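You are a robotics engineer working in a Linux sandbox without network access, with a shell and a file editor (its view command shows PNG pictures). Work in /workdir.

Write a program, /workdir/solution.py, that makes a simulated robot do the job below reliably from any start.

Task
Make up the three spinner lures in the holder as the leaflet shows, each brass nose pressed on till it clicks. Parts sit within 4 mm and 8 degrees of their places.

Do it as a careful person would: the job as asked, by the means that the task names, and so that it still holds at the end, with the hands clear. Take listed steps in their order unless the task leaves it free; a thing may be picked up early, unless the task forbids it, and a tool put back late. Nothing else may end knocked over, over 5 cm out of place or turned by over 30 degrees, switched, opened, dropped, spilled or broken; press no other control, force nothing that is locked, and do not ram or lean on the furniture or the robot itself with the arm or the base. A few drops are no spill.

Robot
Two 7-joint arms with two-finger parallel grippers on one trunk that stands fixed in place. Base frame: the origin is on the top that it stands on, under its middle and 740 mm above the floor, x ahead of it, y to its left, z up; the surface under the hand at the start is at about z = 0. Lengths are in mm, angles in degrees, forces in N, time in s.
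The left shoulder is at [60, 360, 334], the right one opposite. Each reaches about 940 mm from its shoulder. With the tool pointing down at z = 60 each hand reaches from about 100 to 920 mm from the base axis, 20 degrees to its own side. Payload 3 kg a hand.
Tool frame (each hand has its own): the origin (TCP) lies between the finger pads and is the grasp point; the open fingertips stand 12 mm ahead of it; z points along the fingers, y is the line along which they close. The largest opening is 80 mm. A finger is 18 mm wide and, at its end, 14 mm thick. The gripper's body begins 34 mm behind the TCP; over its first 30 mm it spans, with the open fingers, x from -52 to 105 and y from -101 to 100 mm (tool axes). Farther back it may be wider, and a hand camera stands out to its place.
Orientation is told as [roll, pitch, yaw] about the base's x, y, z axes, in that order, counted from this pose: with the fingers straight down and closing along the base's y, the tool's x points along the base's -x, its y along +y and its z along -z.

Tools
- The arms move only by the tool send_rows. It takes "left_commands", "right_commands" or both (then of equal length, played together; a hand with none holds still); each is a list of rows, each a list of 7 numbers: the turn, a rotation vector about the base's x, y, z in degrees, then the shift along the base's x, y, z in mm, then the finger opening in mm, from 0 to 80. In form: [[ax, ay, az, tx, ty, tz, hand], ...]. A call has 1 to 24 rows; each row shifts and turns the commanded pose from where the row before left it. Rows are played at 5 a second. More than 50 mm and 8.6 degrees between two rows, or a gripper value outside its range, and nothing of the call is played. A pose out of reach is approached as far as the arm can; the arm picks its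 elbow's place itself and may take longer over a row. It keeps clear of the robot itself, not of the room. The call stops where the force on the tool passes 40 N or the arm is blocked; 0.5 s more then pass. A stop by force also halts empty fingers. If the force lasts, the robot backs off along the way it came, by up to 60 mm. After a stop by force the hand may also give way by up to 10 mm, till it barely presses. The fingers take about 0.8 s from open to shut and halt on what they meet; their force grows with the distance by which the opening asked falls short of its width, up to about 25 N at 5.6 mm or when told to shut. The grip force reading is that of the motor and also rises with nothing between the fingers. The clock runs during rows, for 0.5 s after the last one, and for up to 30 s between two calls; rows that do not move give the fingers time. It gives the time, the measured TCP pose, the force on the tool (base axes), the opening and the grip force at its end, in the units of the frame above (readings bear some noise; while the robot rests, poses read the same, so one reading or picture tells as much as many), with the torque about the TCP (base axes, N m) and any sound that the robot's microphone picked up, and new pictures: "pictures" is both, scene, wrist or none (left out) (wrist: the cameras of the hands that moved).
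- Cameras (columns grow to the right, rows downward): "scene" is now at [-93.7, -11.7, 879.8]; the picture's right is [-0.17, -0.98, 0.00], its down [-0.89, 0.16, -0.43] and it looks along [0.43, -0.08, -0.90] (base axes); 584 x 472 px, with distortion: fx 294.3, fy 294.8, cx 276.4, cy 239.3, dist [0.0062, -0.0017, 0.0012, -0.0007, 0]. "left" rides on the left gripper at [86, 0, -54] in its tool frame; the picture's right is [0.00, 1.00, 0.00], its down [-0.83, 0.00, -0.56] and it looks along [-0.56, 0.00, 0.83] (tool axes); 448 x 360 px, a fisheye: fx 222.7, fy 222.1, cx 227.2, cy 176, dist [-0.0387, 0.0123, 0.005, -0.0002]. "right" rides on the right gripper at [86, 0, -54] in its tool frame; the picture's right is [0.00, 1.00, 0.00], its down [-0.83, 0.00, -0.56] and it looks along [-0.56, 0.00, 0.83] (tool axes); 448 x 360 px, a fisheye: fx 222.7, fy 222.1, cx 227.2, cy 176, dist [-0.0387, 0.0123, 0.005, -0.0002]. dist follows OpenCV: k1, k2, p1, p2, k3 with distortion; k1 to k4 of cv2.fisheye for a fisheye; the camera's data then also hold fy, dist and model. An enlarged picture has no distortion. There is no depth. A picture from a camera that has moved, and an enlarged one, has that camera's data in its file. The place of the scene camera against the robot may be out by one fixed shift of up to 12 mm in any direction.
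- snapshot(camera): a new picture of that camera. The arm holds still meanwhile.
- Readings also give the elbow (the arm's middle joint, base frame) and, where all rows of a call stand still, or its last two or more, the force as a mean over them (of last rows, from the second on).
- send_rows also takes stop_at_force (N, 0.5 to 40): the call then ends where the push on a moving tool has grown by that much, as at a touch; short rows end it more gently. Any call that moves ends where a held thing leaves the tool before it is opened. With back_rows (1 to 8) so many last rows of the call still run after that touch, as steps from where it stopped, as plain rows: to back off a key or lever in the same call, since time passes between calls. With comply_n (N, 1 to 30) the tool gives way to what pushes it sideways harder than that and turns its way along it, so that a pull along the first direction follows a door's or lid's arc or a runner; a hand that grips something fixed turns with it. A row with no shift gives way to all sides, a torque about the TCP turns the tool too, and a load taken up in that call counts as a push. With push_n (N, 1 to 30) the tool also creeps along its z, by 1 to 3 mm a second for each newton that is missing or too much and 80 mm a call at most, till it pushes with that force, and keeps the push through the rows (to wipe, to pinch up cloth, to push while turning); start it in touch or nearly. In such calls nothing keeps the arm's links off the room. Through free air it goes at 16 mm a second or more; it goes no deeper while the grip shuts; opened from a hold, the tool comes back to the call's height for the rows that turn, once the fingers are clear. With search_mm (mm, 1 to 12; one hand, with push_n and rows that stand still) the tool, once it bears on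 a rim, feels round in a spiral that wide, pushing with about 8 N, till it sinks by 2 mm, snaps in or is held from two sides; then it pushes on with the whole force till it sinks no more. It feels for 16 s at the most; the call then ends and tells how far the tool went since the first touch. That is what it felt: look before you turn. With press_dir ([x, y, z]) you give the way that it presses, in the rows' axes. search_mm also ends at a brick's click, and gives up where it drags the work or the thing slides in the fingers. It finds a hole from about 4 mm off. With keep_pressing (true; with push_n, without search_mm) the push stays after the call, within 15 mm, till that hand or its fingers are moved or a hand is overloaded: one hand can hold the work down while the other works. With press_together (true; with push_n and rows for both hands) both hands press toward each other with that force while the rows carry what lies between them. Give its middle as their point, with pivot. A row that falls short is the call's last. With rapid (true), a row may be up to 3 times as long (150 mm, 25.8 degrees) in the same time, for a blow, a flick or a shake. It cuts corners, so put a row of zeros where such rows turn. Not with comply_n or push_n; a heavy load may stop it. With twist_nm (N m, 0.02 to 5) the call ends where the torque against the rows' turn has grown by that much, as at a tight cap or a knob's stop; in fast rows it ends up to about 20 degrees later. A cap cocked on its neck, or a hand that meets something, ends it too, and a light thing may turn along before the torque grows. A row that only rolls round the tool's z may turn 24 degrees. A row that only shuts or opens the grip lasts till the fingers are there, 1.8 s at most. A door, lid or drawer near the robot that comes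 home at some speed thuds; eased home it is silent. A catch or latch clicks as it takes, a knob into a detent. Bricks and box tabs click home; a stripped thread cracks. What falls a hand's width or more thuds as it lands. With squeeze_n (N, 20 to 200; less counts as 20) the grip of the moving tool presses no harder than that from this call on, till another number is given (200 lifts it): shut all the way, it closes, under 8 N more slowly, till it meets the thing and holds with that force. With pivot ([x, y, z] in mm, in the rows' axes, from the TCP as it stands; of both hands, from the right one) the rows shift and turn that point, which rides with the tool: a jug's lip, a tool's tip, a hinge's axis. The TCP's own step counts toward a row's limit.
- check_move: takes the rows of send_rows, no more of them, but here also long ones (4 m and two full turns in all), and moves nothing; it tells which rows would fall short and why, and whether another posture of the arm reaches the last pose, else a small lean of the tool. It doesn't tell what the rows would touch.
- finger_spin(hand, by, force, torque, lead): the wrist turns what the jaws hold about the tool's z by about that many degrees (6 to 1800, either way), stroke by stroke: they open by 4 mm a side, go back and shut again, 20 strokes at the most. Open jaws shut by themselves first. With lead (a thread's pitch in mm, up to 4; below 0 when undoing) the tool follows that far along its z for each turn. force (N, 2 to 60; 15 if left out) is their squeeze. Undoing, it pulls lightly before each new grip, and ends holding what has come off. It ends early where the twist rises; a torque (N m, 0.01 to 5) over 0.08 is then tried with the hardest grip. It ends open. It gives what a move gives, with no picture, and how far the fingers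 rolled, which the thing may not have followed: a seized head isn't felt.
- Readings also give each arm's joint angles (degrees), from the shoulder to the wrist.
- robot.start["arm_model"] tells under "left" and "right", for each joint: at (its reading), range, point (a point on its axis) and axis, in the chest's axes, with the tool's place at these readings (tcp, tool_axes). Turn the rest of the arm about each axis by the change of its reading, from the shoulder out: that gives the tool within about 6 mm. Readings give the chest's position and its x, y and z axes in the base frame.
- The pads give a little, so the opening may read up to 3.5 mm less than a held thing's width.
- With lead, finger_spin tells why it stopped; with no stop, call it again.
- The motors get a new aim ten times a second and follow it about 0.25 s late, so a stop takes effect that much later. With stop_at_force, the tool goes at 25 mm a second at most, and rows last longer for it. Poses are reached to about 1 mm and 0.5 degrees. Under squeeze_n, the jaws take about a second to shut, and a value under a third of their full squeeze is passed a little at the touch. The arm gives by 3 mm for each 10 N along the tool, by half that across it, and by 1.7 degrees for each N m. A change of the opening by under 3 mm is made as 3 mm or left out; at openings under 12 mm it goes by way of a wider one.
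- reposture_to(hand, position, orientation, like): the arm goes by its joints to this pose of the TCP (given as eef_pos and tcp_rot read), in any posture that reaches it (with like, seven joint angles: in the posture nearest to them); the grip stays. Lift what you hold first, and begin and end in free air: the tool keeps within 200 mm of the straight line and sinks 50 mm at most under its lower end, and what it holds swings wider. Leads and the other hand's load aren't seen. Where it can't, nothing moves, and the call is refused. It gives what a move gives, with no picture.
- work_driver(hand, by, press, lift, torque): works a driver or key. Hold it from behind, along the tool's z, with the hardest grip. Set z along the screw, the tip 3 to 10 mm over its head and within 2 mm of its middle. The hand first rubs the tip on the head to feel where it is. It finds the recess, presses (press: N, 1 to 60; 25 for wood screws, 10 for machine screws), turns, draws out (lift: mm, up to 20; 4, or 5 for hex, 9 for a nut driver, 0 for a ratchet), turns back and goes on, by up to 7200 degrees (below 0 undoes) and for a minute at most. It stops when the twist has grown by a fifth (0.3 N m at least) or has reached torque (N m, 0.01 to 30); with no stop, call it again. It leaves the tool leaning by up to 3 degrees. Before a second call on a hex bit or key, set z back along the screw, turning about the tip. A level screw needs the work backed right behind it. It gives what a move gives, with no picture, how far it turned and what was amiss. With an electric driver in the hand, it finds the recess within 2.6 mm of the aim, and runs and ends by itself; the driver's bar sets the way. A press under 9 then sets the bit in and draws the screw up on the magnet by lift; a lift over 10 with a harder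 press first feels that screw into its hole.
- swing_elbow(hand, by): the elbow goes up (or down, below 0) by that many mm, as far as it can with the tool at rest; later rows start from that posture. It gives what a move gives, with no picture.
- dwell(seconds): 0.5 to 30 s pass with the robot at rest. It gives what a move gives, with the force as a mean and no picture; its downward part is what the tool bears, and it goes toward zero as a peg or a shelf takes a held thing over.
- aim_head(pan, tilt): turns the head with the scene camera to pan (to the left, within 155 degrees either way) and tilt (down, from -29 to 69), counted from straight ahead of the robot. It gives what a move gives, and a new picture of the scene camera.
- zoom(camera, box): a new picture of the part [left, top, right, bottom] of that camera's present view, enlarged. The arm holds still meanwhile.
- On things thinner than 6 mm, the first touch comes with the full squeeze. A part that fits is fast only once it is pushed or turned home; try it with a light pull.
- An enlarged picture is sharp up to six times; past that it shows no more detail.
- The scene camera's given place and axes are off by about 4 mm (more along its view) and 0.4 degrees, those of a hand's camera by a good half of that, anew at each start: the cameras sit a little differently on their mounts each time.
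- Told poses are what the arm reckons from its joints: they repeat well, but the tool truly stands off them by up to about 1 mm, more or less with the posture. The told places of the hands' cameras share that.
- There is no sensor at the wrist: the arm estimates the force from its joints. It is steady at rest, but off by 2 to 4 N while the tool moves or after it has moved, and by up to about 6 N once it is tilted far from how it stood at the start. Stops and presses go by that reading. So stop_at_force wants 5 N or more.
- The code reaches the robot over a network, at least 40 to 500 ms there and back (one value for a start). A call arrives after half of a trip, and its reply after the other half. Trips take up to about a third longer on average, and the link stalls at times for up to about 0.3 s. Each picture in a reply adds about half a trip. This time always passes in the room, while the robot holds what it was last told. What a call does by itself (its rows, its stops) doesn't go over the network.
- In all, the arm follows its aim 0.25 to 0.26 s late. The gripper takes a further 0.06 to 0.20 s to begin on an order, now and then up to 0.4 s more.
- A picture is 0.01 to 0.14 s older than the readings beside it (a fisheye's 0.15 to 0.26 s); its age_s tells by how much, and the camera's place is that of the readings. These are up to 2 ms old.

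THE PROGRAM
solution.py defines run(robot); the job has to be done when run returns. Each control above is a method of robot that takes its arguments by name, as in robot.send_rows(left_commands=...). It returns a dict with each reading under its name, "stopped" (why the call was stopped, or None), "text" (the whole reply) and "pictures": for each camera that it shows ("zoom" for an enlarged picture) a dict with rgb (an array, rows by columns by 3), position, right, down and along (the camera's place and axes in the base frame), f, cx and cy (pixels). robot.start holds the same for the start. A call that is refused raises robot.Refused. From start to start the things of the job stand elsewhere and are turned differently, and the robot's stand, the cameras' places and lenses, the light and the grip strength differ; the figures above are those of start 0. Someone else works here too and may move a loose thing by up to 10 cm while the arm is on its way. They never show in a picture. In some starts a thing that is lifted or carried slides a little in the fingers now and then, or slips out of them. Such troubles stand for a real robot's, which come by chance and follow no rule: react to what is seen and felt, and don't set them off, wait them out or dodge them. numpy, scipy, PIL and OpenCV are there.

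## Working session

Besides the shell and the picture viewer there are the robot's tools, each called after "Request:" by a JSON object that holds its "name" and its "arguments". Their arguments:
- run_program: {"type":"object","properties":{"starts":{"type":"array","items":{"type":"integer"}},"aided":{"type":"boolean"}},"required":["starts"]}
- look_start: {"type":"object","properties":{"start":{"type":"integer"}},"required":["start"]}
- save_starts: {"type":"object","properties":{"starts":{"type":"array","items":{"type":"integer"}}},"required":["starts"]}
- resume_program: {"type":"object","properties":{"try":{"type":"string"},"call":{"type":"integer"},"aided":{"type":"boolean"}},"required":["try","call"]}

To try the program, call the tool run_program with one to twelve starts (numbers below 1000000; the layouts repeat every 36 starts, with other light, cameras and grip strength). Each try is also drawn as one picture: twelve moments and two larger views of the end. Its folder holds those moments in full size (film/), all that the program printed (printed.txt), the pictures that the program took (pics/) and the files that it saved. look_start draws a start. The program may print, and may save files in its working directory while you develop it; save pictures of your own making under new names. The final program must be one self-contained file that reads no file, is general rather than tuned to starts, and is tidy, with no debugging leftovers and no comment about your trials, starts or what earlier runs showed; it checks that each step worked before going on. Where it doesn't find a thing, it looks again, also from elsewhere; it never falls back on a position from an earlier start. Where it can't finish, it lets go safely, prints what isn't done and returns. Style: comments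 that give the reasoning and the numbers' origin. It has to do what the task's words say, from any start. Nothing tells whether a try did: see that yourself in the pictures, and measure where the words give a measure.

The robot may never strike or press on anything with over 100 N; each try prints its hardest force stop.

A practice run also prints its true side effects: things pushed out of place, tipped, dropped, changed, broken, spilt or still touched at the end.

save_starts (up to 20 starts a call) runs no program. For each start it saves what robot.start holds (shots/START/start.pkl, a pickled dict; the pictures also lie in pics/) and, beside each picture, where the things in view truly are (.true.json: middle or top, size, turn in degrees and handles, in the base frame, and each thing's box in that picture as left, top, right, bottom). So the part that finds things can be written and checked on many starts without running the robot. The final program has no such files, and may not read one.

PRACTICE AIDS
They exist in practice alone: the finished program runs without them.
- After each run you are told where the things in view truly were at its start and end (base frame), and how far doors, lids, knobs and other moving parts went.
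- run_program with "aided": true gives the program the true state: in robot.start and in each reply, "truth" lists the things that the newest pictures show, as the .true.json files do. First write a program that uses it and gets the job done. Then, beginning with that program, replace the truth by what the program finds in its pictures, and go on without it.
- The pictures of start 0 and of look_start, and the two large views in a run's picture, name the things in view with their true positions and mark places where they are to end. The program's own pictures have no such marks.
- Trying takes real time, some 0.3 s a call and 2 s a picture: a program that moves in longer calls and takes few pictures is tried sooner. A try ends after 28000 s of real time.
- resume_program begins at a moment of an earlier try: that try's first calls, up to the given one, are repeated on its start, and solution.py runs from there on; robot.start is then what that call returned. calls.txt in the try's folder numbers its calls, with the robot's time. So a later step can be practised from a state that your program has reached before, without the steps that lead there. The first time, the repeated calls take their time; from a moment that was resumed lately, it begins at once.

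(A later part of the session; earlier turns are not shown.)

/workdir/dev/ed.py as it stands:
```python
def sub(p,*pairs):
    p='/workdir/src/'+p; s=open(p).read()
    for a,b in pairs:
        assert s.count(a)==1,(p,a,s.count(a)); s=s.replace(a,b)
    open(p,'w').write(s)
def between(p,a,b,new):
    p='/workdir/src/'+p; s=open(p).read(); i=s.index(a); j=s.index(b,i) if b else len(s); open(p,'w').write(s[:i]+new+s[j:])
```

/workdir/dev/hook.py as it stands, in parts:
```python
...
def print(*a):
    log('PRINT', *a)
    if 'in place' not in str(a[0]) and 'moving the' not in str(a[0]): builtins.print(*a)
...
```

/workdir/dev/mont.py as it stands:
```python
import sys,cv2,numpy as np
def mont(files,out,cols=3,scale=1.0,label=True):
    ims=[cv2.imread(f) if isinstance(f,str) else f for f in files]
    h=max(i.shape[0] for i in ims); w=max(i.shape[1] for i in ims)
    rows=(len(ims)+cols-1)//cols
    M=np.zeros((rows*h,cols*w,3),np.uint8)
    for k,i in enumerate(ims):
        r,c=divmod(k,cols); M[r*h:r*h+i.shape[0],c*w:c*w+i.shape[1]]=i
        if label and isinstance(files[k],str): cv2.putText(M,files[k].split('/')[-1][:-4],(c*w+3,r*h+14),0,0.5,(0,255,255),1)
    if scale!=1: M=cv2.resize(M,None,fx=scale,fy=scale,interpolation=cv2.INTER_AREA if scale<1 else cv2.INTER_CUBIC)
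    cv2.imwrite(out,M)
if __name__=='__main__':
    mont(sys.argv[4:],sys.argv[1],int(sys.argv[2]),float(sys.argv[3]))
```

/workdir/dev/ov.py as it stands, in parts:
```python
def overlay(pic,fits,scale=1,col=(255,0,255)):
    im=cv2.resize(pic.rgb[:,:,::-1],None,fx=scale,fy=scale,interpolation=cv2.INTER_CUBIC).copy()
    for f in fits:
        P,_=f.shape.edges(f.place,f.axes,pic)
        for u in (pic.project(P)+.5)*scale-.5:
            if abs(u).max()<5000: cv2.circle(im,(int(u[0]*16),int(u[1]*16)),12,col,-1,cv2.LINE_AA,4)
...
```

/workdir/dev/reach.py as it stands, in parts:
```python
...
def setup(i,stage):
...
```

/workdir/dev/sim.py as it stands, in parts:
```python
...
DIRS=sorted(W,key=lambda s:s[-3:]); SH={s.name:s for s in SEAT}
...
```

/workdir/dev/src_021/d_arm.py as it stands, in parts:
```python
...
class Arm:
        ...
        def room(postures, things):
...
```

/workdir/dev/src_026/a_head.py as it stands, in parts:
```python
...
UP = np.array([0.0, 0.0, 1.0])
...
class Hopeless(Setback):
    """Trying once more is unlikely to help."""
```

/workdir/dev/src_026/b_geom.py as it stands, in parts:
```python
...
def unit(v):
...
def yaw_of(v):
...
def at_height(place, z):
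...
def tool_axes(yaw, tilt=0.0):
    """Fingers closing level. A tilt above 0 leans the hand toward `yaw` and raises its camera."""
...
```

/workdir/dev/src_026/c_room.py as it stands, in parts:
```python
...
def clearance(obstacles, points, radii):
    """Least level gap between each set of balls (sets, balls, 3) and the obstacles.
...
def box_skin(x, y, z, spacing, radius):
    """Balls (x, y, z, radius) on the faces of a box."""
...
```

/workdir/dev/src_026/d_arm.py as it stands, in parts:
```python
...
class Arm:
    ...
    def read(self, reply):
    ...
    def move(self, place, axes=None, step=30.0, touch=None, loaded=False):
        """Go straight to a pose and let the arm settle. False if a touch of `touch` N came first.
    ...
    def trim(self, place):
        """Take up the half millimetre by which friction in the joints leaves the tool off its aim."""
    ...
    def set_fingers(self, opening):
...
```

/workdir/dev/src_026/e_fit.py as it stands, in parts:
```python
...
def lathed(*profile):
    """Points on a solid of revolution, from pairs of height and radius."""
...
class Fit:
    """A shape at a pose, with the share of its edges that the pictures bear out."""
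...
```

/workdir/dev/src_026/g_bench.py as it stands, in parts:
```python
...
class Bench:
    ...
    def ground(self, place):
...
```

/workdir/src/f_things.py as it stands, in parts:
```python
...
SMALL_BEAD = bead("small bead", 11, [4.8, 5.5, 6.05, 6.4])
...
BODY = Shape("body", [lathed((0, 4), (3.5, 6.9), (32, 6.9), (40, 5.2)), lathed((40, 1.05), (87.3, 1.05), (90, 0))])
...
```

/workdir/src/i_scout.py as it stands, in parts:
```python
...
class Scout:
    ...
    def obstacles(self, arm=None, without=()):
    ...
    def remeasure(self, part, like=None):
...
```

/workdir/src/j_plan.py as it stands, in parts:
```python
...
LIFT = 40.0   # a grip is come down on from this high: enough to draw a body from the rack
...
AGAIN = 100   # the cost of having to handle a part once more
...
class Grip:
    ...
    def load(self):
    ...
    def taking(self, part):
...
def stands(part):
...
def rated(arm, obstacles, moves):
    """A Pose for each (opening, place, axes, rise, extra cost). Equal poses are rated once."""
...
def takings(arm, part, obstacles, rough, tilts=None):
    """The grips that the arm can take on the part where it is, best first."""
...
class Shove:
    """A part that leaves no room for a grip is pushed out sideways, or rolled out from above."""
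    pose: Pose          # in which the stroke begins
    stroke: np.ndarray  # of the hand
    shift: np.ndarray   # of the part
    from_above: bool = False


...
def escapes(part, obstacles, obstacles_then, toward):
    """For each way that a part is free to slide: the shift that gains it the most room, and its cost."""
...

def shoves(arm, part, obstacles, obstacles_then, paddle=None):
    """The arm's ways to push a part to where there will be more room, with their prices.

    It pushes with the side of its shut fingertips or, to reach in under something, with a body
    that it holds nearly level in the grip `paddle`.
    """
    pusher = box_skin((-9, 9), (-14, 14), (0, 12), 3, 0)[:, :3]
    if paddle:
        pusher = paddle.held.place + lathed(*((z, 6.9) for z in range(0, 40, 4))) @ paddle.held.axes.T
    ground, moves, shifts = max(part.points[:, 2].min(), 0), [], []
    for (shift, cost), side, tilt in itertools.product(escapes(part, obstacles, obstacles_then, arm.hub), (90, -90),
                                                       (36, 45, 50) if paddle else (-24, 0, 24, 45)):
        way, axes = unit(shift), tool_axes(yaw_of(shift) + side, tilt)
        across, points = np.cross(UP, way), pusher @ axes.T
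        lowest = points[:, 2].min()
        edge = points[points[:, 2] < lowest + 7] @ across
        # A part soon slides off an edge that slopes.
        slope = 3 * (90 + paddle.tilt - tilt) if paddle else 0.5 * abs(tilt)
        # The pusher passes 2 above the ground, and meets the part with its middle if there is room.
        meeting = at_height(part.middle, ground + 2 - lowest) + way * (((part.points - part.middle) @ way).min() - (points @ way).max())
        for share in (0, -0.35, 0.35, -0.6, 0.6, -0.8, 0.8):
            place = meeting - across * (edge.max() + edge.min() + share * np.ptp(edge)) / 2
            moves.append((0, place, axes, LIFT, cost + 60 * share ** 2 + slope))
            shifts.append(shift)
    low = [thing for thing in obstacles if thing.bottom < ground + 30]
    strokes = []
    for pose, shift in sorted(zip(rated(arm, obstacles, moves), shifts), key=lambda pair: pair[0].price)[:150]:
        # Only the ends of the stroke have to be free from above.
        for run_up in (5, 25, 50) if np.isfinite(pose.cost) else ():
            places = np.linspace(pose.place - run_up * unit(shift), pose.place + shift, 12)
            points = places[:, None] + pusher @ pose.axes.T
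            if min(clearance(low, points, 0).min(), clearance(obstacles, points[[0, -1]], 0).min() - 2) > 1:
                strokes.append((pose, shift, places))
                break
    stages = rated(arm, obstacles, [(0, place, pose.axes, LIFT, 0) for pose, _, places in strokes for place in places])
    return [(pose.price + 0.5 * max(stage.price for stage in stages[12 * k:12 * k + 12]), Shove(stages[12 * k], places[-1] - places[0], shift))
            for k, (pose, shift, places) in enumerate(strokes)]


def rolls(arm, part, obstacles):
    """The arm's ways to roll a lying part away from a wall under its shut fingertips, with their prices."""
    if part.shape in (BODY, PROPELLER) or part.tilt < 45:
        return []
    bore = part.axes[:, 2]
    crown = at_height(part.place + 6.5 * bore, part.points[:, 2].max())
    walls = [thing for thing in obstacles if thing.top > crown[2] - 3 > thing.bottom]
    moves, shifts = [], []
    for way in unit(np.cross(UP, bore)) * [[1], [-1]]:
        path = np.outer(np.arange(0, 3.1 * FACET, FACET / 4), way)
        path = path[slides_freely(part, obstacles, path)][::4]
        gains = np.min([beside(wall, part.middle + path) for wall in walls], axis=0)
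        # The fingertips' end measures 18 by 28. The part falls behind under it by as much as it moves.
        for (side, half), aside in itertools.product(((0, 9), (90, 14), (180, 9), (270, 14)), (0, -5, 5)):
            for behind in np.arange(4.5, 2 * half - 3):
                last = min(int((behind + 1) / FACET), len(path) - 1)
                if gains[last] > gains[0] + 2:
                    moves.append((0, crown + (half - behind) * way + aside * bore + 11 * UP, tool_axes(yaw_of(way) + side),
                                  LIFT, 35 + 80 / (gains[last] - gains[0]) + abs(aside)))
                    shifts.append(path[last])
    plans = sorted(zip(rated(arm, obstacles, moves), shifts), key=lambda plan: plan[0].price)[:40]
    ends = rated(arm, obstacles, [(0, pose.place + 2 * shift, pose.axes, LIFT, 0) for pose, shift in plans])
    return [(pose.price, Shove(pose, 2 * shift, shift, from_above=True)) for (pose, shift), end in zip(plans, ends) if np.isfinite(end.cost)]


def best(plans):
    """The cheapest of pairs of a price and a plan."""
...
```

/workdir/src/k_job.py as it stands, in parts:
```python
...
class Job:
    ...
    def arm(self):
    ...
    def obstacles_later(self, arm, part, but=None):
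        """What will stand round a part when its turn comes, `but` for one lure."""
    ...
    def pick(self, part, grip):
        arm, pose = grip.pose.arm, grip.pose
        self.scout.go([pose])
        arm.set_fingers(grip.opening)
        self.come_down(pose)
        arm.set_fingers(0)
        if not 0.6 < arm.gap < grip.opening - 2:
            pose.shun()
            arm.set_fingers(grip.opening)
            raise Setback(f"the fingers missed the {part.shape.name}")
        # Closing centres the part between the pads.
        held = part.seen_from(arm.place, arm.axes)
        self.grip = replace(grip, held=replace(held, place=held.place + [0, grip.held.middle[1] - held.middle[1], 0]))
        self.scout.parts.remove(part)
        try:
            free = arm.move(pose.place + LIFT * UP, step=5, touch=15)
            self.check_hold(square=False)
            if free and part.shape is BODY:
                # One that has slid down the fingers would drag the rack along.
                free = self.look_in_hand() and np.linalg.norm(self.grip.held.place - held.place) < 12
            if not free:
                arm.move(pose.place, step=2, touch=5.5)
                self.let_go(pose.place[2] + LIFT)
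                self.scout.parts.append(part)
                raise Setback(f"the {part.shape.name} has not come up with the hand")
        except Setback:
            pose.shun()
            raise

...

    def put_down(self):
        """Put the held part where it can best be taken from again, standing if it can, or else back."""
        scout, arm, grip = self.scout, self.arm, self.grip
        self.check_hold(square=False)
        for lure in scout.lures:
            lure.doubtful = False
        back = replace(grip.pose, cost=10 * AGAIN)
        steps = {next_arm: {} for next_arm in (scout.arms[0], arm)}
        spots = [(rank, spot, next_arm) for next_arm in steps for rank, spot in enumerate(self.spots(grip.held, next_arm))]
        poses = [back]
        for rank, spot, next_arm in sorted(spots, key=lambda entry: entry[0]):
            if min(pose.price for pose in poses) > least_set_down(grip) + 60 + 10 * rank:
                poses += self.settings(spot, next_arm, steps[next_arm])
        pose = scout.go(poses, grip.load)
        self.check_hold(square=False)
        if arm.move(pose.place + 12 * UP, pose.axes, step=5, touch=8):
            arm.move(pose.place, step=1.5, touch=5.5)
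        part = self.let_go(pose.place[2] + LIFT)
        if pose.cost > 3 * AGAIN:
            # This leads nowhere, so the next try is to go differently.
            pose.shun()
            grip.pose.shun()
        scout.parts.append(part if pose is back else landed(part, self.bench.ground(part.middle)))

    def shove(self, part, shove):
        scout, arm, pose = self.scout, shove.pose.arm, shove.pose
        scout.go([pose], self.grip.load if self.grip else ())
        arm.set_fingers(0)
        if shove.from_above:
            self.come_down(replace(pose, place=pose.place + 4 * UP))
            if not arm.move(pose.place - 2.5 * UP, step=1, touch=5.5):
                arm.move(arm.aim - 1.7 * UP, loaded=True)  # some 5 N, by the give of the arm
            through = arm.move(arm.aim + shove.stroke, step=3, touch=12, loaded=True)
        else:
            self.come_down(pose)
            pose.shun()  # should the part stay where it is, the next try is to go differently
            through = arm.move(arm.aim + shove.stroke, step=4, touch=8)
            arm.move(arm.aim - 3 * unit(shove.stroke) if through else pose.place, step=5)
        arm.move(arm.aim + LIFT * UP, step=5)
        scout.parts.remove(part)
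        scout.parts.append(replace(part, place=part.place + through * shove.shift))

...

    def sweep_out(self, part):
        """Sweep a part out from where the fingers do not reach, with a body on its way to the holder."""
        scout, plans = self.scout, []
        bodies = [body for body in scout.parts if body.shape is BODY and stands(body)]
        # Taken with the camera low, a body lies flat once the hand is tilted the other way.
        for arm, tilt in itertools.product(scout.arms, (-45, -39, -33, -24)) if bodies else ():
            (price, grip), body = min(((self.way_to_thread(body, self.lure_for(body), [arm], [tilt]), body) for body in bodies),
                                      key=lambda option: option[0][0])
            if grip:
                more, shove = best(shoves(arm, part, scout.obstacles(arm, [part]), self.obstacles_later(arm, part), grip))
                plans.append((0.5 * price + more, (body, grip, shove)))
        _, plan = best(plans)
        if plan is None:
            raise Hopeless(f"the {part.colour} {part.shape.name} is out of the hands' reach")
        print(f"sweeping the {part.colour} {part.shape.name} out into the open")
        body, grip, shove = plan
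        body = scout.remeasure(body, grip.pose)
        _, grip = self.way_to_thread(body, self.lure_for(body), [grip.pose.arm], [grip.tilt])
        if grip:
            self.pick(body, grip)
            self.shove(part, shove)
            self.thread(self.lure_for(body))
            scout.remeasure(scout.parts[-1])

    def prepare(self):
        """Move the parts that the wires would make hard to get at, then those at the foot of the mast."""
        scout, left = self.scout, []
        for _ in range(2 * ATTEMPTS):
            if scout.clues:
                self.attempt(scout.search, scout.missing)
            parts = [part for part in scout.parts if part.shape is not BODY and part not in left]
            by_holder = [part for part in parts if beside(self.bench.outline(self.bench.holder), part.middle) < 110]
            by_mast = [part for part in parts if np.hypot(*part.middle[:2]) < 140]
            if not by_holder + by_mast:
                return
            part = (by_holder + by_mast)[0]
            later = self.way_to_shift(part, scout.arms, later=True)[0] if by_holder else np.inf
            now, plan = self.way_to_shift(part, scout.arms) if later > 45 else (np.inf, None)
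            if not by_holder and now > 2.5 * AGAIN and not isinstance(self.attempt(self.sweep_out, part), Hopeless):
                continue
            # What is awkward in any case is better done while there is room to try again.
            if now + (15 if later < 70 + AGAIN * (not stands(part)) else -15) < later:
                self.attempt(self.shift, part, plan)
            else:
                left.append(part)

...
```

```bash
cd /workdir && sed -n 120,200p dev/sim.py; cat dev/lib.py; cat dev/near.py; cat dev/reach.py; sed -n 1,39p runs/026_start271/log.txt | cut -c1-220
```

```text
    except SystemExit: R.notes.append('CAP')
    except Exception: traceback.print_exc()
    from collections import Counter
    builtins.print(i,seed,'OK ' if len(R.on)==15 else 'FAIL','calls',R.calls,'pics',R.pics,'picks',R.picks,'cpu %.0f'%(time.process_time()-t),'MB %.0f'%(__import__('resource').getrusage(0).ru_maxrss/1e3),'|','; '.join('%s%s'%(k,' x%d'%v if v>1 else '') for k,v in Counter(R.notes).items()),flush=True)
    return job
if __name__=='__main__':
    for a in sys.argv[1:]:
        i,seed=a.split(':')
        for i in (range(*map(int,i.split('-'))) if '-' in i else [int(i)]): one(i,int(seed))
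import pickle,sys,glob,time,json,os
sys.path.insert(0,'/workdir/dev')
import numpy as np
from mont import mont
np.set_printoptions(precision=2,suppress=True,linewidth=170)
exec(''.join(open(f).read() for f in sorted(glob.glob('/workdir/src/*.py')))); exec(open('/workdir/dev/ov.py').read())
def dec(d):
    p=object.__new__(Picture); p.rgb=cv2.imdecode(d['png'],1); p.eye,p.axes,p.focal,p.centre=d['eye'],d['axes'],d['focal'],d['centre']; p.fisheye=False; p.edge_maps={}; return p
class FakeRobot:
    Refused=RuntimeError
    def __init__(s,start): s.start=dict(start); s.start['pictures']={k:dict(rgb=np.zeros((360,448,3),np.uint8),position=[0,0,0],right=[1,0,0],down=[0,1,0],along=[0,0,1],f=222,cx=224,cy=180) for k in('left','right')}
def loadrun(d,cls=None):
    D=pickle.load(open(d+'/data.pkl','rb')); r=FakeRobot(D['start']); b=(cls or Bench)(r)
    b.tiles=[dec(t) for t in D['tiles']]; b.holder=Fit(HOLDER,*D['holder']); b.rack=Fit(RACK,*D['rack']); b.boards=[Fit(BOARD,*x) for x in D['boards']]; b.leaflet=D['leaf']
    return D,r,b
# show the program's pictures that contain a place
exec(open('/workdir/dev/lib.py').read())
run=sys.argv[1]; X=np.array(eval(sys.argv[2]),float); R=float(sys.argv[3]); out=[]
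for j in sorted(glob.glob(run+'/pics/*_zoom.json')):
    d=json.load(open(j))
    d=d.get('camera',d) if isinstance(d.get('camera'),dict) else d
    d['rgb']=np.zeros((4,4,3),np.uint8); p=Picture(d)
    if (X-p.eye)@p.axes[:,2]<20: continue
    u=p.project(X); im=None
    if (u>20).all() and (u<430).all():
        out.append((p.pixels_per_mm(X),j,u))
out.sort(key=lambda o:-o[0]); ims=[]
for s,j,u in out[:12]:
    im=cv2.imread(j[:-4]+"png"); k=200/(R*s); M=np.float32([[k,0,200-k*u[0]],[0,k,200-k*u[1]]]); im=cv2.warpAffine(np.ascontiguousarray(im),M,(400,400),flags=cv2.INTER_CUBIC)
    cv2.putText(im,'%s %.1f'%(os.path.basename(j)[:4],s),(4,18),0,.6,(0,255,255),2); cv2.circle(im,(200,200),3,(255,0,255),1); ims.append(im)
mont(ims,'/workdir/v/m.png',4,.85); print(len(out))
# which parts near the holder / mast can be gripped at all
exec(open('/workdir/dev/sim.py').read().split("if __name__")[0])
def setup(i,stage):
    global R
    R=Sim(DIRS[i],0); job=R.job=Job(R); sc=job.scout; sc.set_up(); sc.unsure=[]
    sc.parts=[p for p in R.parts if p.shape is BODY] if stage==0 else []
    for l in sc.lures:
        for sh in list(SEAT)[:stage]: l.parts[sh]=Fit(sh,at_height(l.hole,SEAT[sh]),job.bench.holder.axes)
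    return job
def sample(job,rng,zone):
    b=job.bench
    while True:
        sh=[BIG_BEAD,SMALL_BEAD,PROPELLER,NOSE][rng.integers(4)]; lying=sh is NOSE or rng.random()<.15
        X=b.holder.place+b.holder.axes@[rng.uniform(-100,100),rng.uniform(-55,55),0] if zone=='H' else rng.uniform(55,130)*heading(yaw_of(b.inward+b.along)+rng.uniform(-60,60))
        f=Fit(sh,X,turn(rng.uniform(0,360)*UP)@turn([0,90*lying,0] if sh is not PROPELLER else [90*lying,0,0])); f=replace(f,place=f.place-f.points[:,2].min()*UP)
        things=b.obstacles()
        if zone=='M': things=[t for t in things if not t.bottom]
        if min(beside(t,f.points).min() for t in things)>1: return f
if __name__=='__main__':
    i,stage,zone,n=int(sys.argv[1]),int(sys.argv[2]),sys.argv[3],int(sys.argv[4]); job=setup(i,stage); rng=np.random.default_rng(i); sc=job.scout; H=job.bench.holder; prices=[]
    for k in range(n):
        f=sample(job,rng,zone); t=time.process_time()
        found=sorted((g for a in sc.arms for g in takings(a,f,sc.obstacles(a),True)),key=lambda g:g.pose.price); g=found and found[0]; prices.append(g.pose.price if g else 999)
        h=f.seen_from(H.place,H.axes) if zone=='H' else f
        if prices[-1]>90: builtins.print(f.shape.name,np.round(h.middle[:2]),'r%.0f'%np.hypot(*f.middle[:2])*(zone=='M'),'tilt %.0f dir %.0f'%(f.tilt,yaw_of(h.axes[:,0 if f.shape is PROPELLER else 2])%360),len(found),g and ('open %.0f own %.0f '%(g.opening,g.cost)+pdesc(g.pose).split(' nw')[0]),'%.1fs'%(time.process_time()-t))
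    builtins.print(np.sort(prices).round())
[35 51s] calibrated right 6 [ 1.13 -2.38  2.75 -0.03  0.19 -0.02] [ 346.22 -219.58    0.  ] 2s
[54 85s] calibrated left 6 [ 1.01 -0.08  4.2   0.18 -0.15 -0.12] [ 346.6  -219.16    0.  ] 2s
[54 85s] head [ 3.2  -3.19  0.16  0.14  0.14  0.01] 1 rack [ 468.52 -149.82    0.  ] boards [array([200.2 , -39.02,   0.  ]), array([ 487.  , -392.03,    0.  ])]
[54 85s] lures [(np.int64(0), array([ 304.14, -176.76,   24.  ])), (np.int64(1), array([ 346.6 , -219.16,   24.  ])), (np.int64(2), array([ 389.05, -261.55,   24.  ]))]
[60 96s]    up share 0.83
[60 96s]  inspect left nw [227. 385.] green body share 0.83 at [ 432.15 -113.43    4.  ] tilt 0.0 yaw -0 | ('green lure body', array([ 0.15, -0.43,  0.  ]), 0) 2s
[65 103s]    up share 0.85
[65 103s]  inspect left nw [225. 437.] blue body share 0.85 at [ 468.2  -150.92    4.  ] tilt 0.0 yaw -0 | ('blue lure body', array([0.2 , 0.08, 0.  ]), 0) 2s
[70 109s]    up share 0.88
[70 109s]  inspect left nw [224. 489.] yellow body share 0.88 at [ 504.22 -188.66    4.  ] tilt 0.0 yaw 0 | ('yellow lure body', array([0.22, 0.34, 0.  ]), 0) 2s
[77 120s]  inspect left nw [304. 110.] gold propeller share 0.83 at [294.63 134.39   0.  ] tilt 0.0 yaw -108 | ('gold propeller', array([-0.37,  0.39,  0.  ]), 0) 5s
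[83 132s]  inspect left nw [ 20. 293.] orange big bead share 0.98 at [ 223.18 -195.22    0.  ] tilt 0.0 yaw -1 | ('big orange bead', array([ 0.18, -1.22,  0.  ]), 0) 5s
[89 144s]  inspect left nw [206. 312.] gold propeller share 0.84 at [368.9  -75.83   0.  ] tilt 0.0 yaw 78 | ('gold propeller', array([-0.1 ,  0.17,  0.  ]), 0) 5s
[96 157s]  inspect left nw [  8. 374.] red big bead share 0.96 at [ 270.77 -259.52    0.  ] tilt 0.0 yaw 0 | ('big red bead', array([ 0.77, -0.52,  0.  ]), 0) 4s
[101 166s]  inspect left nw [ 44. 401.] brass nose share 0.79 at [ 307.03 -253.86    6.33] tilt 90.0 yaw -96 | ('brass nose', array([-0.62,  0.74, -0.67]), 88) 5s
[107 179s]  inspect left nw [161. 484.] brass nose share 0.86 at [ 465.36 -225.38    6.35] tilt 90.0 yaw -64 | ('brass nose', array([ 0.29, -0.27, -0.65]), 90) 6s
[113 191s]  inspect left nw [296. 530.] brass nose share 0.81 at [ 582.42 -158.54    6.35] tilt 90.0 yaw 9 | ('brass nose', array([ 0.46,  0.19, -0.65]), 90) 6s
[123 212s]  inspect right nw [ 47. 623.] white small bead share 0.99 at [ 465.33 -402.54   12.  ] tilt 0.0 yaw -1 | ('small white bead', array([-0.67, -0.54, -0.5 ]), 0) 6s
[128 223s]  inspect right nw [ 72. 744.] None 4s
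[137 239s]  inspect left nw [281. 322.] black small bead share 0.91 at [431.48 -30.72   0.  ] tilt 0.0 yaw -0 | ('small black bead', array([ 0.48,  1.28, -0.5 ]), 0) 5s
[146 257s]  inspect right nw [242. 642.] silver propeller share 0.80 at [ 622.17 -284.26    0.  ] tilt 0.0 yaw 168 | ('silver propeller', array([ 0.17, -0.26,  0.  ]), 0) 5s
[151 268s]  inspect right nw [ 11. 537.] None 6s
[156 280s]  inspect right nw [105. 518.] None 7s
[163 295s]  inspect right nw [ 60. 527.] None 6s
[173 318s]  inspect left nw [ 90. 520.] None 6s
[173 318s] head [ 2.86 -7.65  7.72 -0.09  0.15  0.13] 11 rack [ 468.34 -151.55   -0.  ] boards [array([201.88, -40.43,  -0.  ]), array([ 485.23, -391.27,   -0.  ])]
[173 318s] SWEEP 0
[173 318s] SURVEY
[192 352s]  inspect right nw [156. 779.] pink big bead share 0.93 at [ 663.38 -440.76    0.  ] tilt 0.0 yaw 0 | ('big pink bead', array([-0.62,  0.24,  0.  ]), 0) 4s
[198 362s]  inspect right nw [-240.  767.] None 3s
[200 369s]    travel: no clear way for the left arm [ 31. -42.   0. 135.   0.  87.  -0.] [ 121.    4.   -1.  168. -139.   23. -192.]
[201 371s]    travel: no clear way for the right arm [-61. -10.   1. 125.   0.  65.  -0.] [112.  49.  -0.  79.  -6.  96.  -7.]
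[202 374s]    travel: no clear way for the left arm [ 31. -42.   0. 135.   0.  87.  -0.] [130.   4.  -0. 140. -11.  65. -13.]
[203 375s]    travel: no clear way for the right arm [-61. -10.   1. 125.   0.  65.   0.] [116.   8.  -0. 133. -18.  47. -51.]
[203 375s]    travel: no clear way for the right arm [-61. -10.   1. 125.   0.  65.   0.] [119.  27.  -0. 106. -16.  74. -23.]
[204 380s]    travel: no clear way for the left arm [ 31. -42.   0. 135.   0.  87.  -0.] [130. -17.   0. 162. -16.  46. -38.]
[204 380s] HIDING ['small bead']
[204 380s] SWEEP 6
[213 395s]  inspect left nw [38. 47.] yellow small bead share 0.84 at [59.18 -7.55  0.  ] tilt 0.0 yaw 1 | ('small yellow bead', array([ 0.18,  0.45, -0.5 ]), 0) 4s
```

View /workdir/runs/026_start271/film.png

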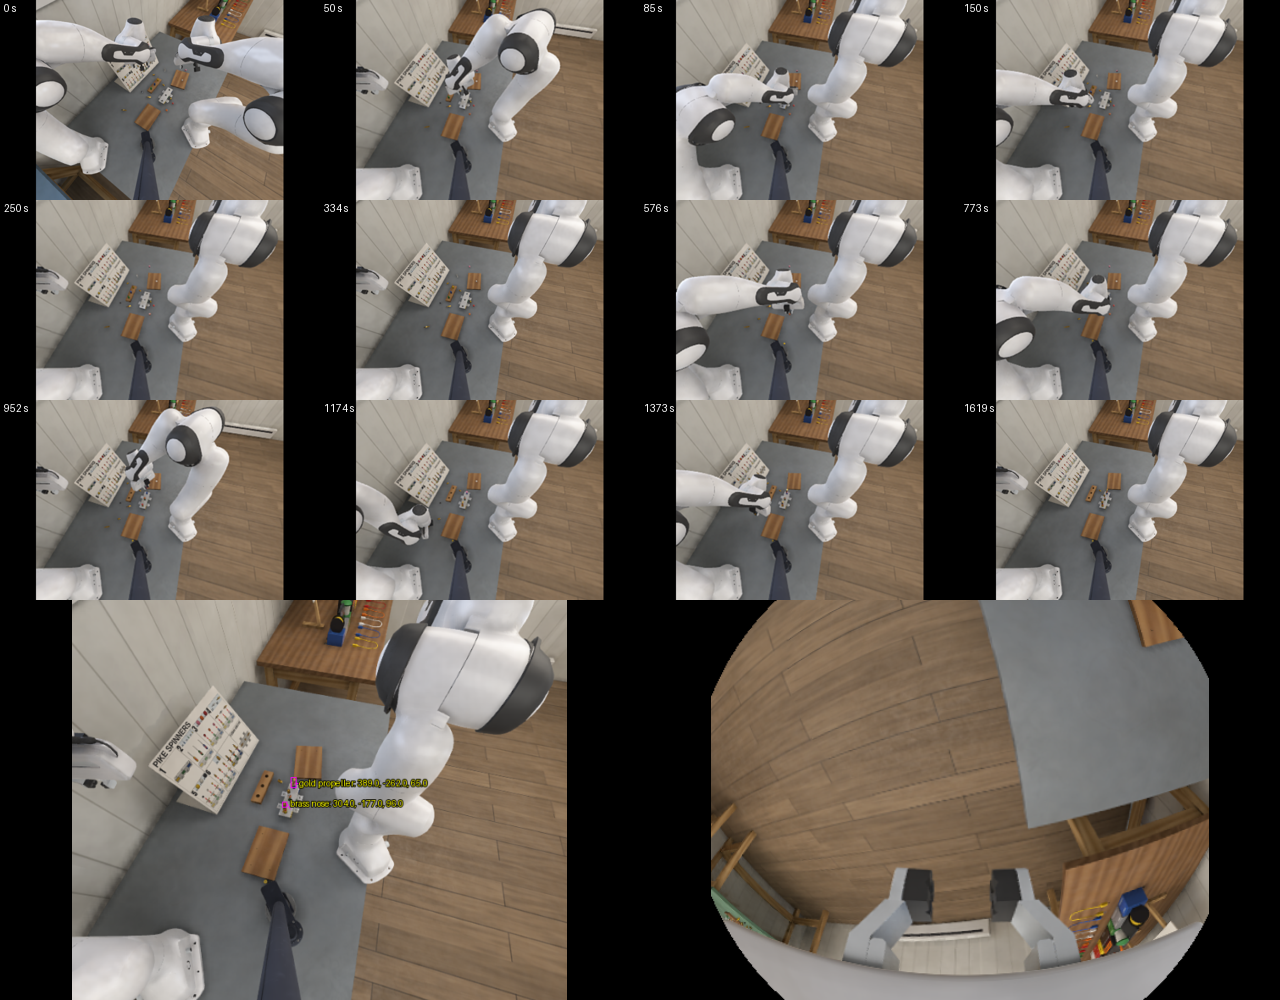

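```bash
cd /workdir && cat > dev/mastmap.py <<'EOF'
exec(open('/workdir/dev/reach.py').read().split("if __name__=='__main__':\n    i,stage")[0])
i=int(sys.argv[1]); job=setup(i,0); sc=job.scout; print=builtins.print
print(DIRS[i],job.bench.side,[b.place for b in job.bench.boards])
ys=range(150,-151,-20)
print('    '+''.join('%6d'%y for y in ys))
for x in range(170,-31,-20):
    row=''
    for y in ys:
        f=Fit(SMALL_BEAD,np.array([x,y,job.bench.ground(np.array([x,y,0.]))],float),np.eye(3))
        if np.hypot(x,y)<55: row+='     #'; continue
        found=sorted((g for a in sc.arms for g in takings(a,f,sc.obstacles(a),True)),key=lambda g:g.pose.price)
        row+='%5s%s'%(('%.0f'%found[0].pose.price+found[0].pose.arm.side[0]) if found else '.','b' if f.place[2] else ' ')
    print('%4d'%x+row,flush=True)
EOF
python - <<'EOF'
import pickle
W={**pickle.load(open('/workdir/dev/world0.pkl','rb')),**pickle.load(open('/workdir/dev/world1.pkl','rb'))}
print(sorted(W,key=lambda s:s[-3:]))
EOF
time python dev/mastmap.py 19
```

```text
['runs/017_start108', 'runs/017_start109', 'runs/017_start110', 'runs/016_start111', 'runs/016_start112', 'runs/017_start113', 'runs/017_start114', 'runs/017_start115', 'runs/017_start116', 'runs/017_start117', 'runs/017_start118', 'runs/018_start119', 'runs/018_start120', 'runs/018_start121', 'runs/018_start122', 'runs/018_start123', 'runs/018_start124', 'runs/018_start125', 'runs/018_start126', 'runs/018_start127']
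runs/018_start127 1 [array([201.32, -41.91,  -0.  ]), array([ 485.92, -389.54,   -0.  ])]
       150   130   110    90    70    50    30    10   -10   -30   -50   -70   -90  -110  -130  -150
 170  23l   20l   21l   19l   31l   15lb  17lb  15rb  13rb  11lb  11lb  18lb  12lb  44l   12l    9l 
 150  10r   11r   17r   22l   23l   77l   16lb  18lb  18lb  14lb  11lb  12lb  87l   14l   11l    9l 
 130   9r   26l   30l   15r   26l   48l   92l   21lb  24lb  28lb  17lb    .   41l   12l   11l    9l 
 110  25l   18r   23r   30l   17r   27l   59r     .   22lb  21lb    .   68l   17l   12l   12l   15l 
  90  29l   38l   22r   20r   16r   24r  105l     .     .     .     .   18l   15l   16l   16l   22l 
  70  34l   86r   30r   27r   26r   59r     .     .     .     .   59l   34r   21l   21l   22l   23l 
  50  43l     .   46l   37l   55l     .     .      #     #    .     .   55r   37r   29l   56l   37l 
  30    .     .   58l   45l     .     .      #     #     #     #    .     .   45r   58r  107l   47l 
  10    .     .   59l   79l  145r      #     #     #     #     #     #    .   79r   59r   81l  126l 
 -10    .     .     .     .     .      #     #     #     #     #     #    .     .     .     .     . 
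 -30  76r   96l     .     .     .     .      #     #     #     #    .     .     .     .   96r   76l 
real	4m58.433s
user	4m46.029s
sys	0m12.096s
```

```bash
cd /workdir && sed -n 54,88p runs/026_start271/log.txt | cut -c1-420; grep -n "^ *25[4-9]\|^ *26[0-6]" runs/026_start271/calls.txt | cut -c1-200
```

```text
[240 464s]  shift? small bead [59.18 -7.55  5.5 ]  inf NoneType 2s
[240 464s] PRINT sweeping the yellow small bead out into the open
[246 497s]    up share 0.83
[246 497s]  inspect left nw [225. 386.] green body share 0.83 at [ 432.17 -113.19    4.  ] tilt 0.0 yaw -0 | ('green lure body', array([ 0.17, -0.19,  0.  ]), 0) 2s
[246 497s]  pick body 14.1 left cost 16 room 14.8 yaw -105 tilt -24 at [ 432.17 -113.19   72.  ] q [ 51.  25.  -0. 122.  49.  26. -97.]
[254 513s]   gap 1.6 held [26.66  0.   62.24]
[254 513s]  shove yellow small bead share 0.84 at [59.18 -7.55  0.  ] tilt 0.0 yaw 1 | ('big orange bead', array([-163.82,  186.45,   -1.5 ]), 0) by [ -0. -90.   0.] stroke [  -0. -140.    0.] paddle left cost 10 room 15.0 yaw -0 tilt 45 at [117.15  55.73  32.79] q [ 63.  10.  -0. 155.  52.  53.  16.]
[265 540s]   shoved to [ 59.18 -97.55   5.5 ]
[272 551s]   entry [-0.09 -0.06 -0.  ] left [  62.   48.    4.   77.   -1.   79. -174.] tilt -24
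[274 553s]   in hand green body share 0.77 at [ 346.5  -219.35   36.24] tilt 0.2 yaw -135 | ('green lure body', array([ 0.32, -0.34,  0.24]), 0) moved [-0.07  0.11 -0.12] gap 1.6 fitted
[279 564s]   let go at [ 347.7 -219.7   73.9] F [ 0.9 -0.3 -1.3] gap 1.6 tilt -24 part [ 347.3  -218.95    6.34] tilt 0
[285 570s]    upright green body share 0.83 at [ 347.43 -219.16    6.04] tilt 0.1 yaw -135 | ('green lure body', array([ 0.34, -0.19,  0.04]), 0)
[293 581s]  inspect left nw [-27. 111.] None 1s
[293 581s] PRINT the small bead is no longer where it was
[294 583s] SWEEP 1
[302 596s]  inspect left nw [-4. 72.] yellow small bead share 0.95 at [ 48.04 -54.14   0.  ] tilt 0.0 yaw -0 | ('small yellow bead', array([ 0.04, -0.14, -0.5 ]), 0) 4s
[302 596s]  shift? small bead [ 48.04 -54.14   5.5 ]  inf NoneType 2s
[302 596s] PRINT sweeping the yellow small bead out into the open
[308 619s]    up share 0.89
[308 619s]  inspect left nw [224. 438.] blue body share 0.89 at [ 468.14 -151.09    4.  ] tilt 0.0 yaw 0 | ('blue lure body', array([ 0.14, -0.09,  0.  ]), 0) 2s
[308 619s]  pick body 14.1 left cost 17 room 15.0 yaw -90 tilt -24 at [ 468.14 -151.09   72.  ] q [ 52.  31.  -1. 114.  45.  21. -78.]
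[316 635s]   gap 1.6 held [27.22 -0.   62.97]
[316 635s]  shove yellow small bead share 0.95 at [ 48.04 -54.14   0.  ] tilt 0.0 yaw -0 | ('big orange bead', array([-174.96,  139.86,   -1.5 ]), 0) by [45.   77.94  0.  ] stroke [47.5  82.27  0.  ] paddle left cost 8 room 15.0 yaw -30 tilt 45 at [ 86.33 -97.38  32.81] q [ 76.  29.  -0. 121.  33.  68.  22.]
[325 656s]   shoved to [93.04 23.8   5.5 ]
[332 666s]   entry [ 0.02 -0.14  0.  ] left [  56.   55.    4.   66.   18.   72. -130.] tilt -24
[334 668s]   in hand blue body share 0.79 at [ 388.83 -261.39   38.21] tilt 0.2 yaw -90 | ('blue lure body', array([-0.05, -0.43,  2.21]), 0) moved [-1.    0.14 -1.97] gap 1.6 fitted
[337 676s]    stopped: stopped in row 7 (left hand): the force on the tool changed by as much as was asked; the c [('left', [389.7, -261.6, 74.6], [0.1, -0.6, 0.3])]
[337 676s]   let go at [ 389.7 -261.6   74.6] F [ 0.1 -0.6  0.3] gap 1.6 tilt -24 part [ 389.13 -261.79    8.21] tilt 0
[343 683s]    upright blue body share 0.90 at [ 390.09 -261.9     6.78] tilt 0.2 yaw -90 | ('blue lure body', array([ 1.15, -0.02,  0.78]), 0)
[351 694s]  inspect left nw [83. 49.] None 1s
[351 694s] PRINT the small bead is no longer where it was
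[352 697s] SWEEP 1
[365 719s]  inspect right nw [81. 70.] yellow small bead share 0.98 at [105.89   7.65   0.  ] tilt 0.0 yaw -0 | ('small yellow bead', array([-0.11, -0.35, -0.5 ]), 0) 5s
[365 719s]  shift? small bead [105.89   7.65   5.5 ]  inf NoneType 2s
[365 719s] PRINT the yellow small bead is out of the hands' reach
254:254 513.2 s send_rows
255:255 514.5 s reposture_to
256:256 518.8 s reposture_to
257:257 520.2 s send_rows
258:258 522.7 s send_rows
259:259 524.8 s send_rows
260:260 526.2 s send_rows
261:261 527.5 s send_rows
262:262 533.0 s send_rows
263:263 536.6 s send_rows
264:264 537.9 s send_rows
265:265 539.9 s send_rows
266:266 543.6 s reposture_to
```

```bash
cd /workdir && cp -r src dev/src_031 && python - <<'EOF'
exec(open('/workdir/dev/ed.py').read())
between('src/j_plan.py','def shoves(arm','def rolls(arm','''def shoves(arm, part, obstacles, obstacles_then, paddle=None):
    """The arm's ways to push a part to where there will be more room, with their prices.

    It pushes with the side of its shut fingertips or, to reach in under something, with a body
    that it holds nearly level in the grip `paddle`.
    """
    # Each manner: the hand's yaw from the way of the stroke, its tilt, and the cost. A part soon
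    # slides off an edge that slopes, or off a paddle whose tip does not lead.
    if paddle:
        pusher = paddle.held.place + lathed((0, 4), *((z, 6.9) for z in np.arange(3.5, 40, 4))) @ paddle.held.axes.T
        manners = [(side, 90 + paddle.tilt - slope, 3 * slope + 105 - abs(side))
                   for side in (90, -90, 105, -105) for slope in (7, 12, 21) if slope >= 40 + paddle.tilt]
    else:
        pusher = box_skin((-9, 9), (-14, 14), (0, 12), 3, 0)[:, :3]
        manners = [(side, tilt, 0.5 * abs(tilt)) for side in (90, -90) for tilt in (-24, 0, 24, 45)]
    ground, moves, shifts = max(part.points[:, 2].min(), 0), [], []
    for (shift, cost), (side, tilt, more) in itertools.product(escapes(part, obstacles, obstacles_then, arm.hub), manners):
        way, axes = unit(shift), tool_axes(yaw_of(shift) + side, tilt)
        across, points = np.cross(UP, way), pusher @ axes.T
        lowest = points[:, 2].min()
        edge = points[points[:, 2] < lowest + 6] @ across
        # The pusher passes 2 above the ground, and meets the part with its middle if there is room.
        meeting = at_height(part.middle, ground + 2 - lowest) + way * (((part.points - part.middle) @ way).min() - (points @ way).max())
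        for share in (0, -0.35, 0.35, -0.6, 0.6, -0.8, 0.8):
            place = meeting - across * (edge.max() + edge.min() + share * np.ptp(edge)) / 2
            moves.append((0, place, axes, LIFT, cost + more + 60 * share ** 2))
            shifts.append(shift)
    low = [thing for thing in obstacles if thing.bottom < ground + 30]
    strokes = []
    for pose, shift in sorted(zip(rated(arm, obstacles, moves), shifts), key=lambda pair: pair[0].price)[:150]:
        # Only the ends of the stroke have to be free from above, so it may begin further back or out.
        back, out = -unit(shift), np.cross(pose.axes[:, 1], UP)
        for run_up, inset in ((4, 0), (25, 0), (50, 0), (4, 45)) if np.isfinite(pose.cost) else ():
            turning = pose.place + run_up * back
            places = np.vstack([np.linspace(turning + inset * out, turning, 3), np.linspace(turning, pose.place + shift, 10)[1:]])
            points = places[:, None] + pusher @ pose.axes.T
            if min(clearance(low, points, 0).min(), clearance(obstacles, points[[0, -1]], 0).min() - 2) > 1:
                strokes.append((pose, shift, places))
                break
    stages = rated(arm, obstacles, [(0, place, pose.axes, LIFT, 0) for pose, _, places in strokes for place in places])
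    return [(pose.price + 0.5 * max(stage.price for stage in stages[12 * k:12 * k + 12]), Shove(stages[12 * k], places[[2, -1]], shift))
            for k, (pose, shift, places) in enumerate(strokes)]


''')
sub('src/j_plan.py',('''    pose: Pose          # in which the stroke begins
    stroke: np.ndarray  # of the hand
''','''    pose: Pose          # into which the hand comes down
    stroke: np.ndarray  # the places where the hand begins and ends its stroke
'''),('Shove(pose, 2 * shift, shift, from_above=True)) for (pose, shift), end in zip(plans, ends) if np.isfinite(end.cost)]',
'''Shove(pose, np.array([pose.place, end.place]), shift, from_above=True))
            for (pose, shift), end in zip(plans, ends) if np.isfinite(end.cost)]'''))
sub('src/k_job.py',('''        arm.set_fingers(0)
        if shove.from_above:''','''        arm.set_fingers(0)
        begin, end = shove.stroke
        if shove.from_above:'''),
('through = arm.move(arm.aim + shove.stroke, step=3','through = arm.move(arm.aim + end - begin, step=3'),
('''            through = arm.move(arm.aim + shove.stroke, step=4, touch=8)
            arm.move(arm.aim - 3 * unit(shove.stroke) if through else pose.place, step=5)
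''','''            through = arm.move(begin, step=3, touch=7)
            if through:
                arm.trim(begin)
                through = arm.move(arm.aim + end - begin, step=4, touch=8)
                arm.move(end - 3 * unit(end - begin) if through else begin, step=5)
            if not through:
                arm.move(pose.place, step=5)
'''),
('''    def put_down(self):
        """Put the held part where it can best be taken from again, standing if it can, or else back."""''',
'''    def put_down(self, elsewhere=True):
        """Put the held part back or `elsewhere`: where it can best be taken from again, standing if it can."""'''),
('''        back = replace(grip.pose, cost=10 * AGAIN)
        steps = {next_arm: {} for next_arm in (scout.arms[0], arm)}
''','''        back = replace(grip.pose, cost=10 * AGAIN * elsewhere)
        steps = {next_arm: {} for next_arm in (scout.arms[0], arm) if elsewhere}
'''))
between('src/k_job.py','    def sweep_out(self','    def prepare(self','''    def paddle_grip(self, arm, bodies, tilt):
        """The price of the arm's best grip at that tilt on any of the bodies, and that body with the grip."""
        return best((grip.pose.price, (body, grip)) for body in bodies
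                    for grip in takings(arm, body, self.scout.obstacles(arm, [body]), False, [tilt])[:1])

    def sweep_out(self, part):
        """Sweep a part out from where the fingers do not reach, with a body that is borrowed from the rack."""
        scout, plans, onward = self.scout, [], {}
        bodies = [body for body in scout.parts if body.shape is BODY and stands(body)]
        # Taken with the camera low, a body lies flat once the hand is tilted the other way.
        for arm, tilt in itertools.product(scout.arms, (-45, -39, -33, -24)):
            price, (body, grip) = self.paddle_grip(arm, bodies, tilt)
            if grip is None:
                continue
            for more, shove in shoves(arm, part, scout.obstacles(arm, [part]), self.obstacles_later(arm, part), grip):
                key, swept = tuple(np.round(shove.shift)), replace(part, place=part.place + shove.shift)
                if key not in onward:
                    onward[key] = min([2 * AGAIN] + [taking.pose.price for other in scout.arms for taking in
                                                     takings(other, swept, scout.obstacles(other, [part]), True)])
                plans.append((0.3 * price + more + onward[key], (body, grip, shove)))
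        _, plan = best(plans)
        if plan is None:
            raise Hopeless(f"the {part.colour} {part.shape.name} is out of the hands' reach")
        print(f"sweeping the {part.colour} {part.shape.name} out into the open")
        body, grip, shove = plan
        body = scout.remeasure(body, grip.pose)
        _, (_, grip) = self.paddle_grip(grip.pose.arm, [body], grip.tilt)
        if grip:
            self.pick(body, grip)
            self.shove(part, shove)
            swept = scout.parts[-1]
            self.put_down(elsewhere=False)
            scout.remeasure(swept)

''')
EOF
grep -n "def best" -A4 src/j_plan.py
```

```text
306:def best(plans):
307-    """The cheapest of pairs of a price and a plan."""
308-    return min([(np.inf, None), *plans], key=lambda plan: plan[0])
309-
310-Traceback (most recent call last):
  File "<stdin>", line 2, in <module>
  File "<string>", line 7, in between
FileNotFoundError: [Errno 2] No such file or directory: '/workdir/src/src/j_plan.py'
```

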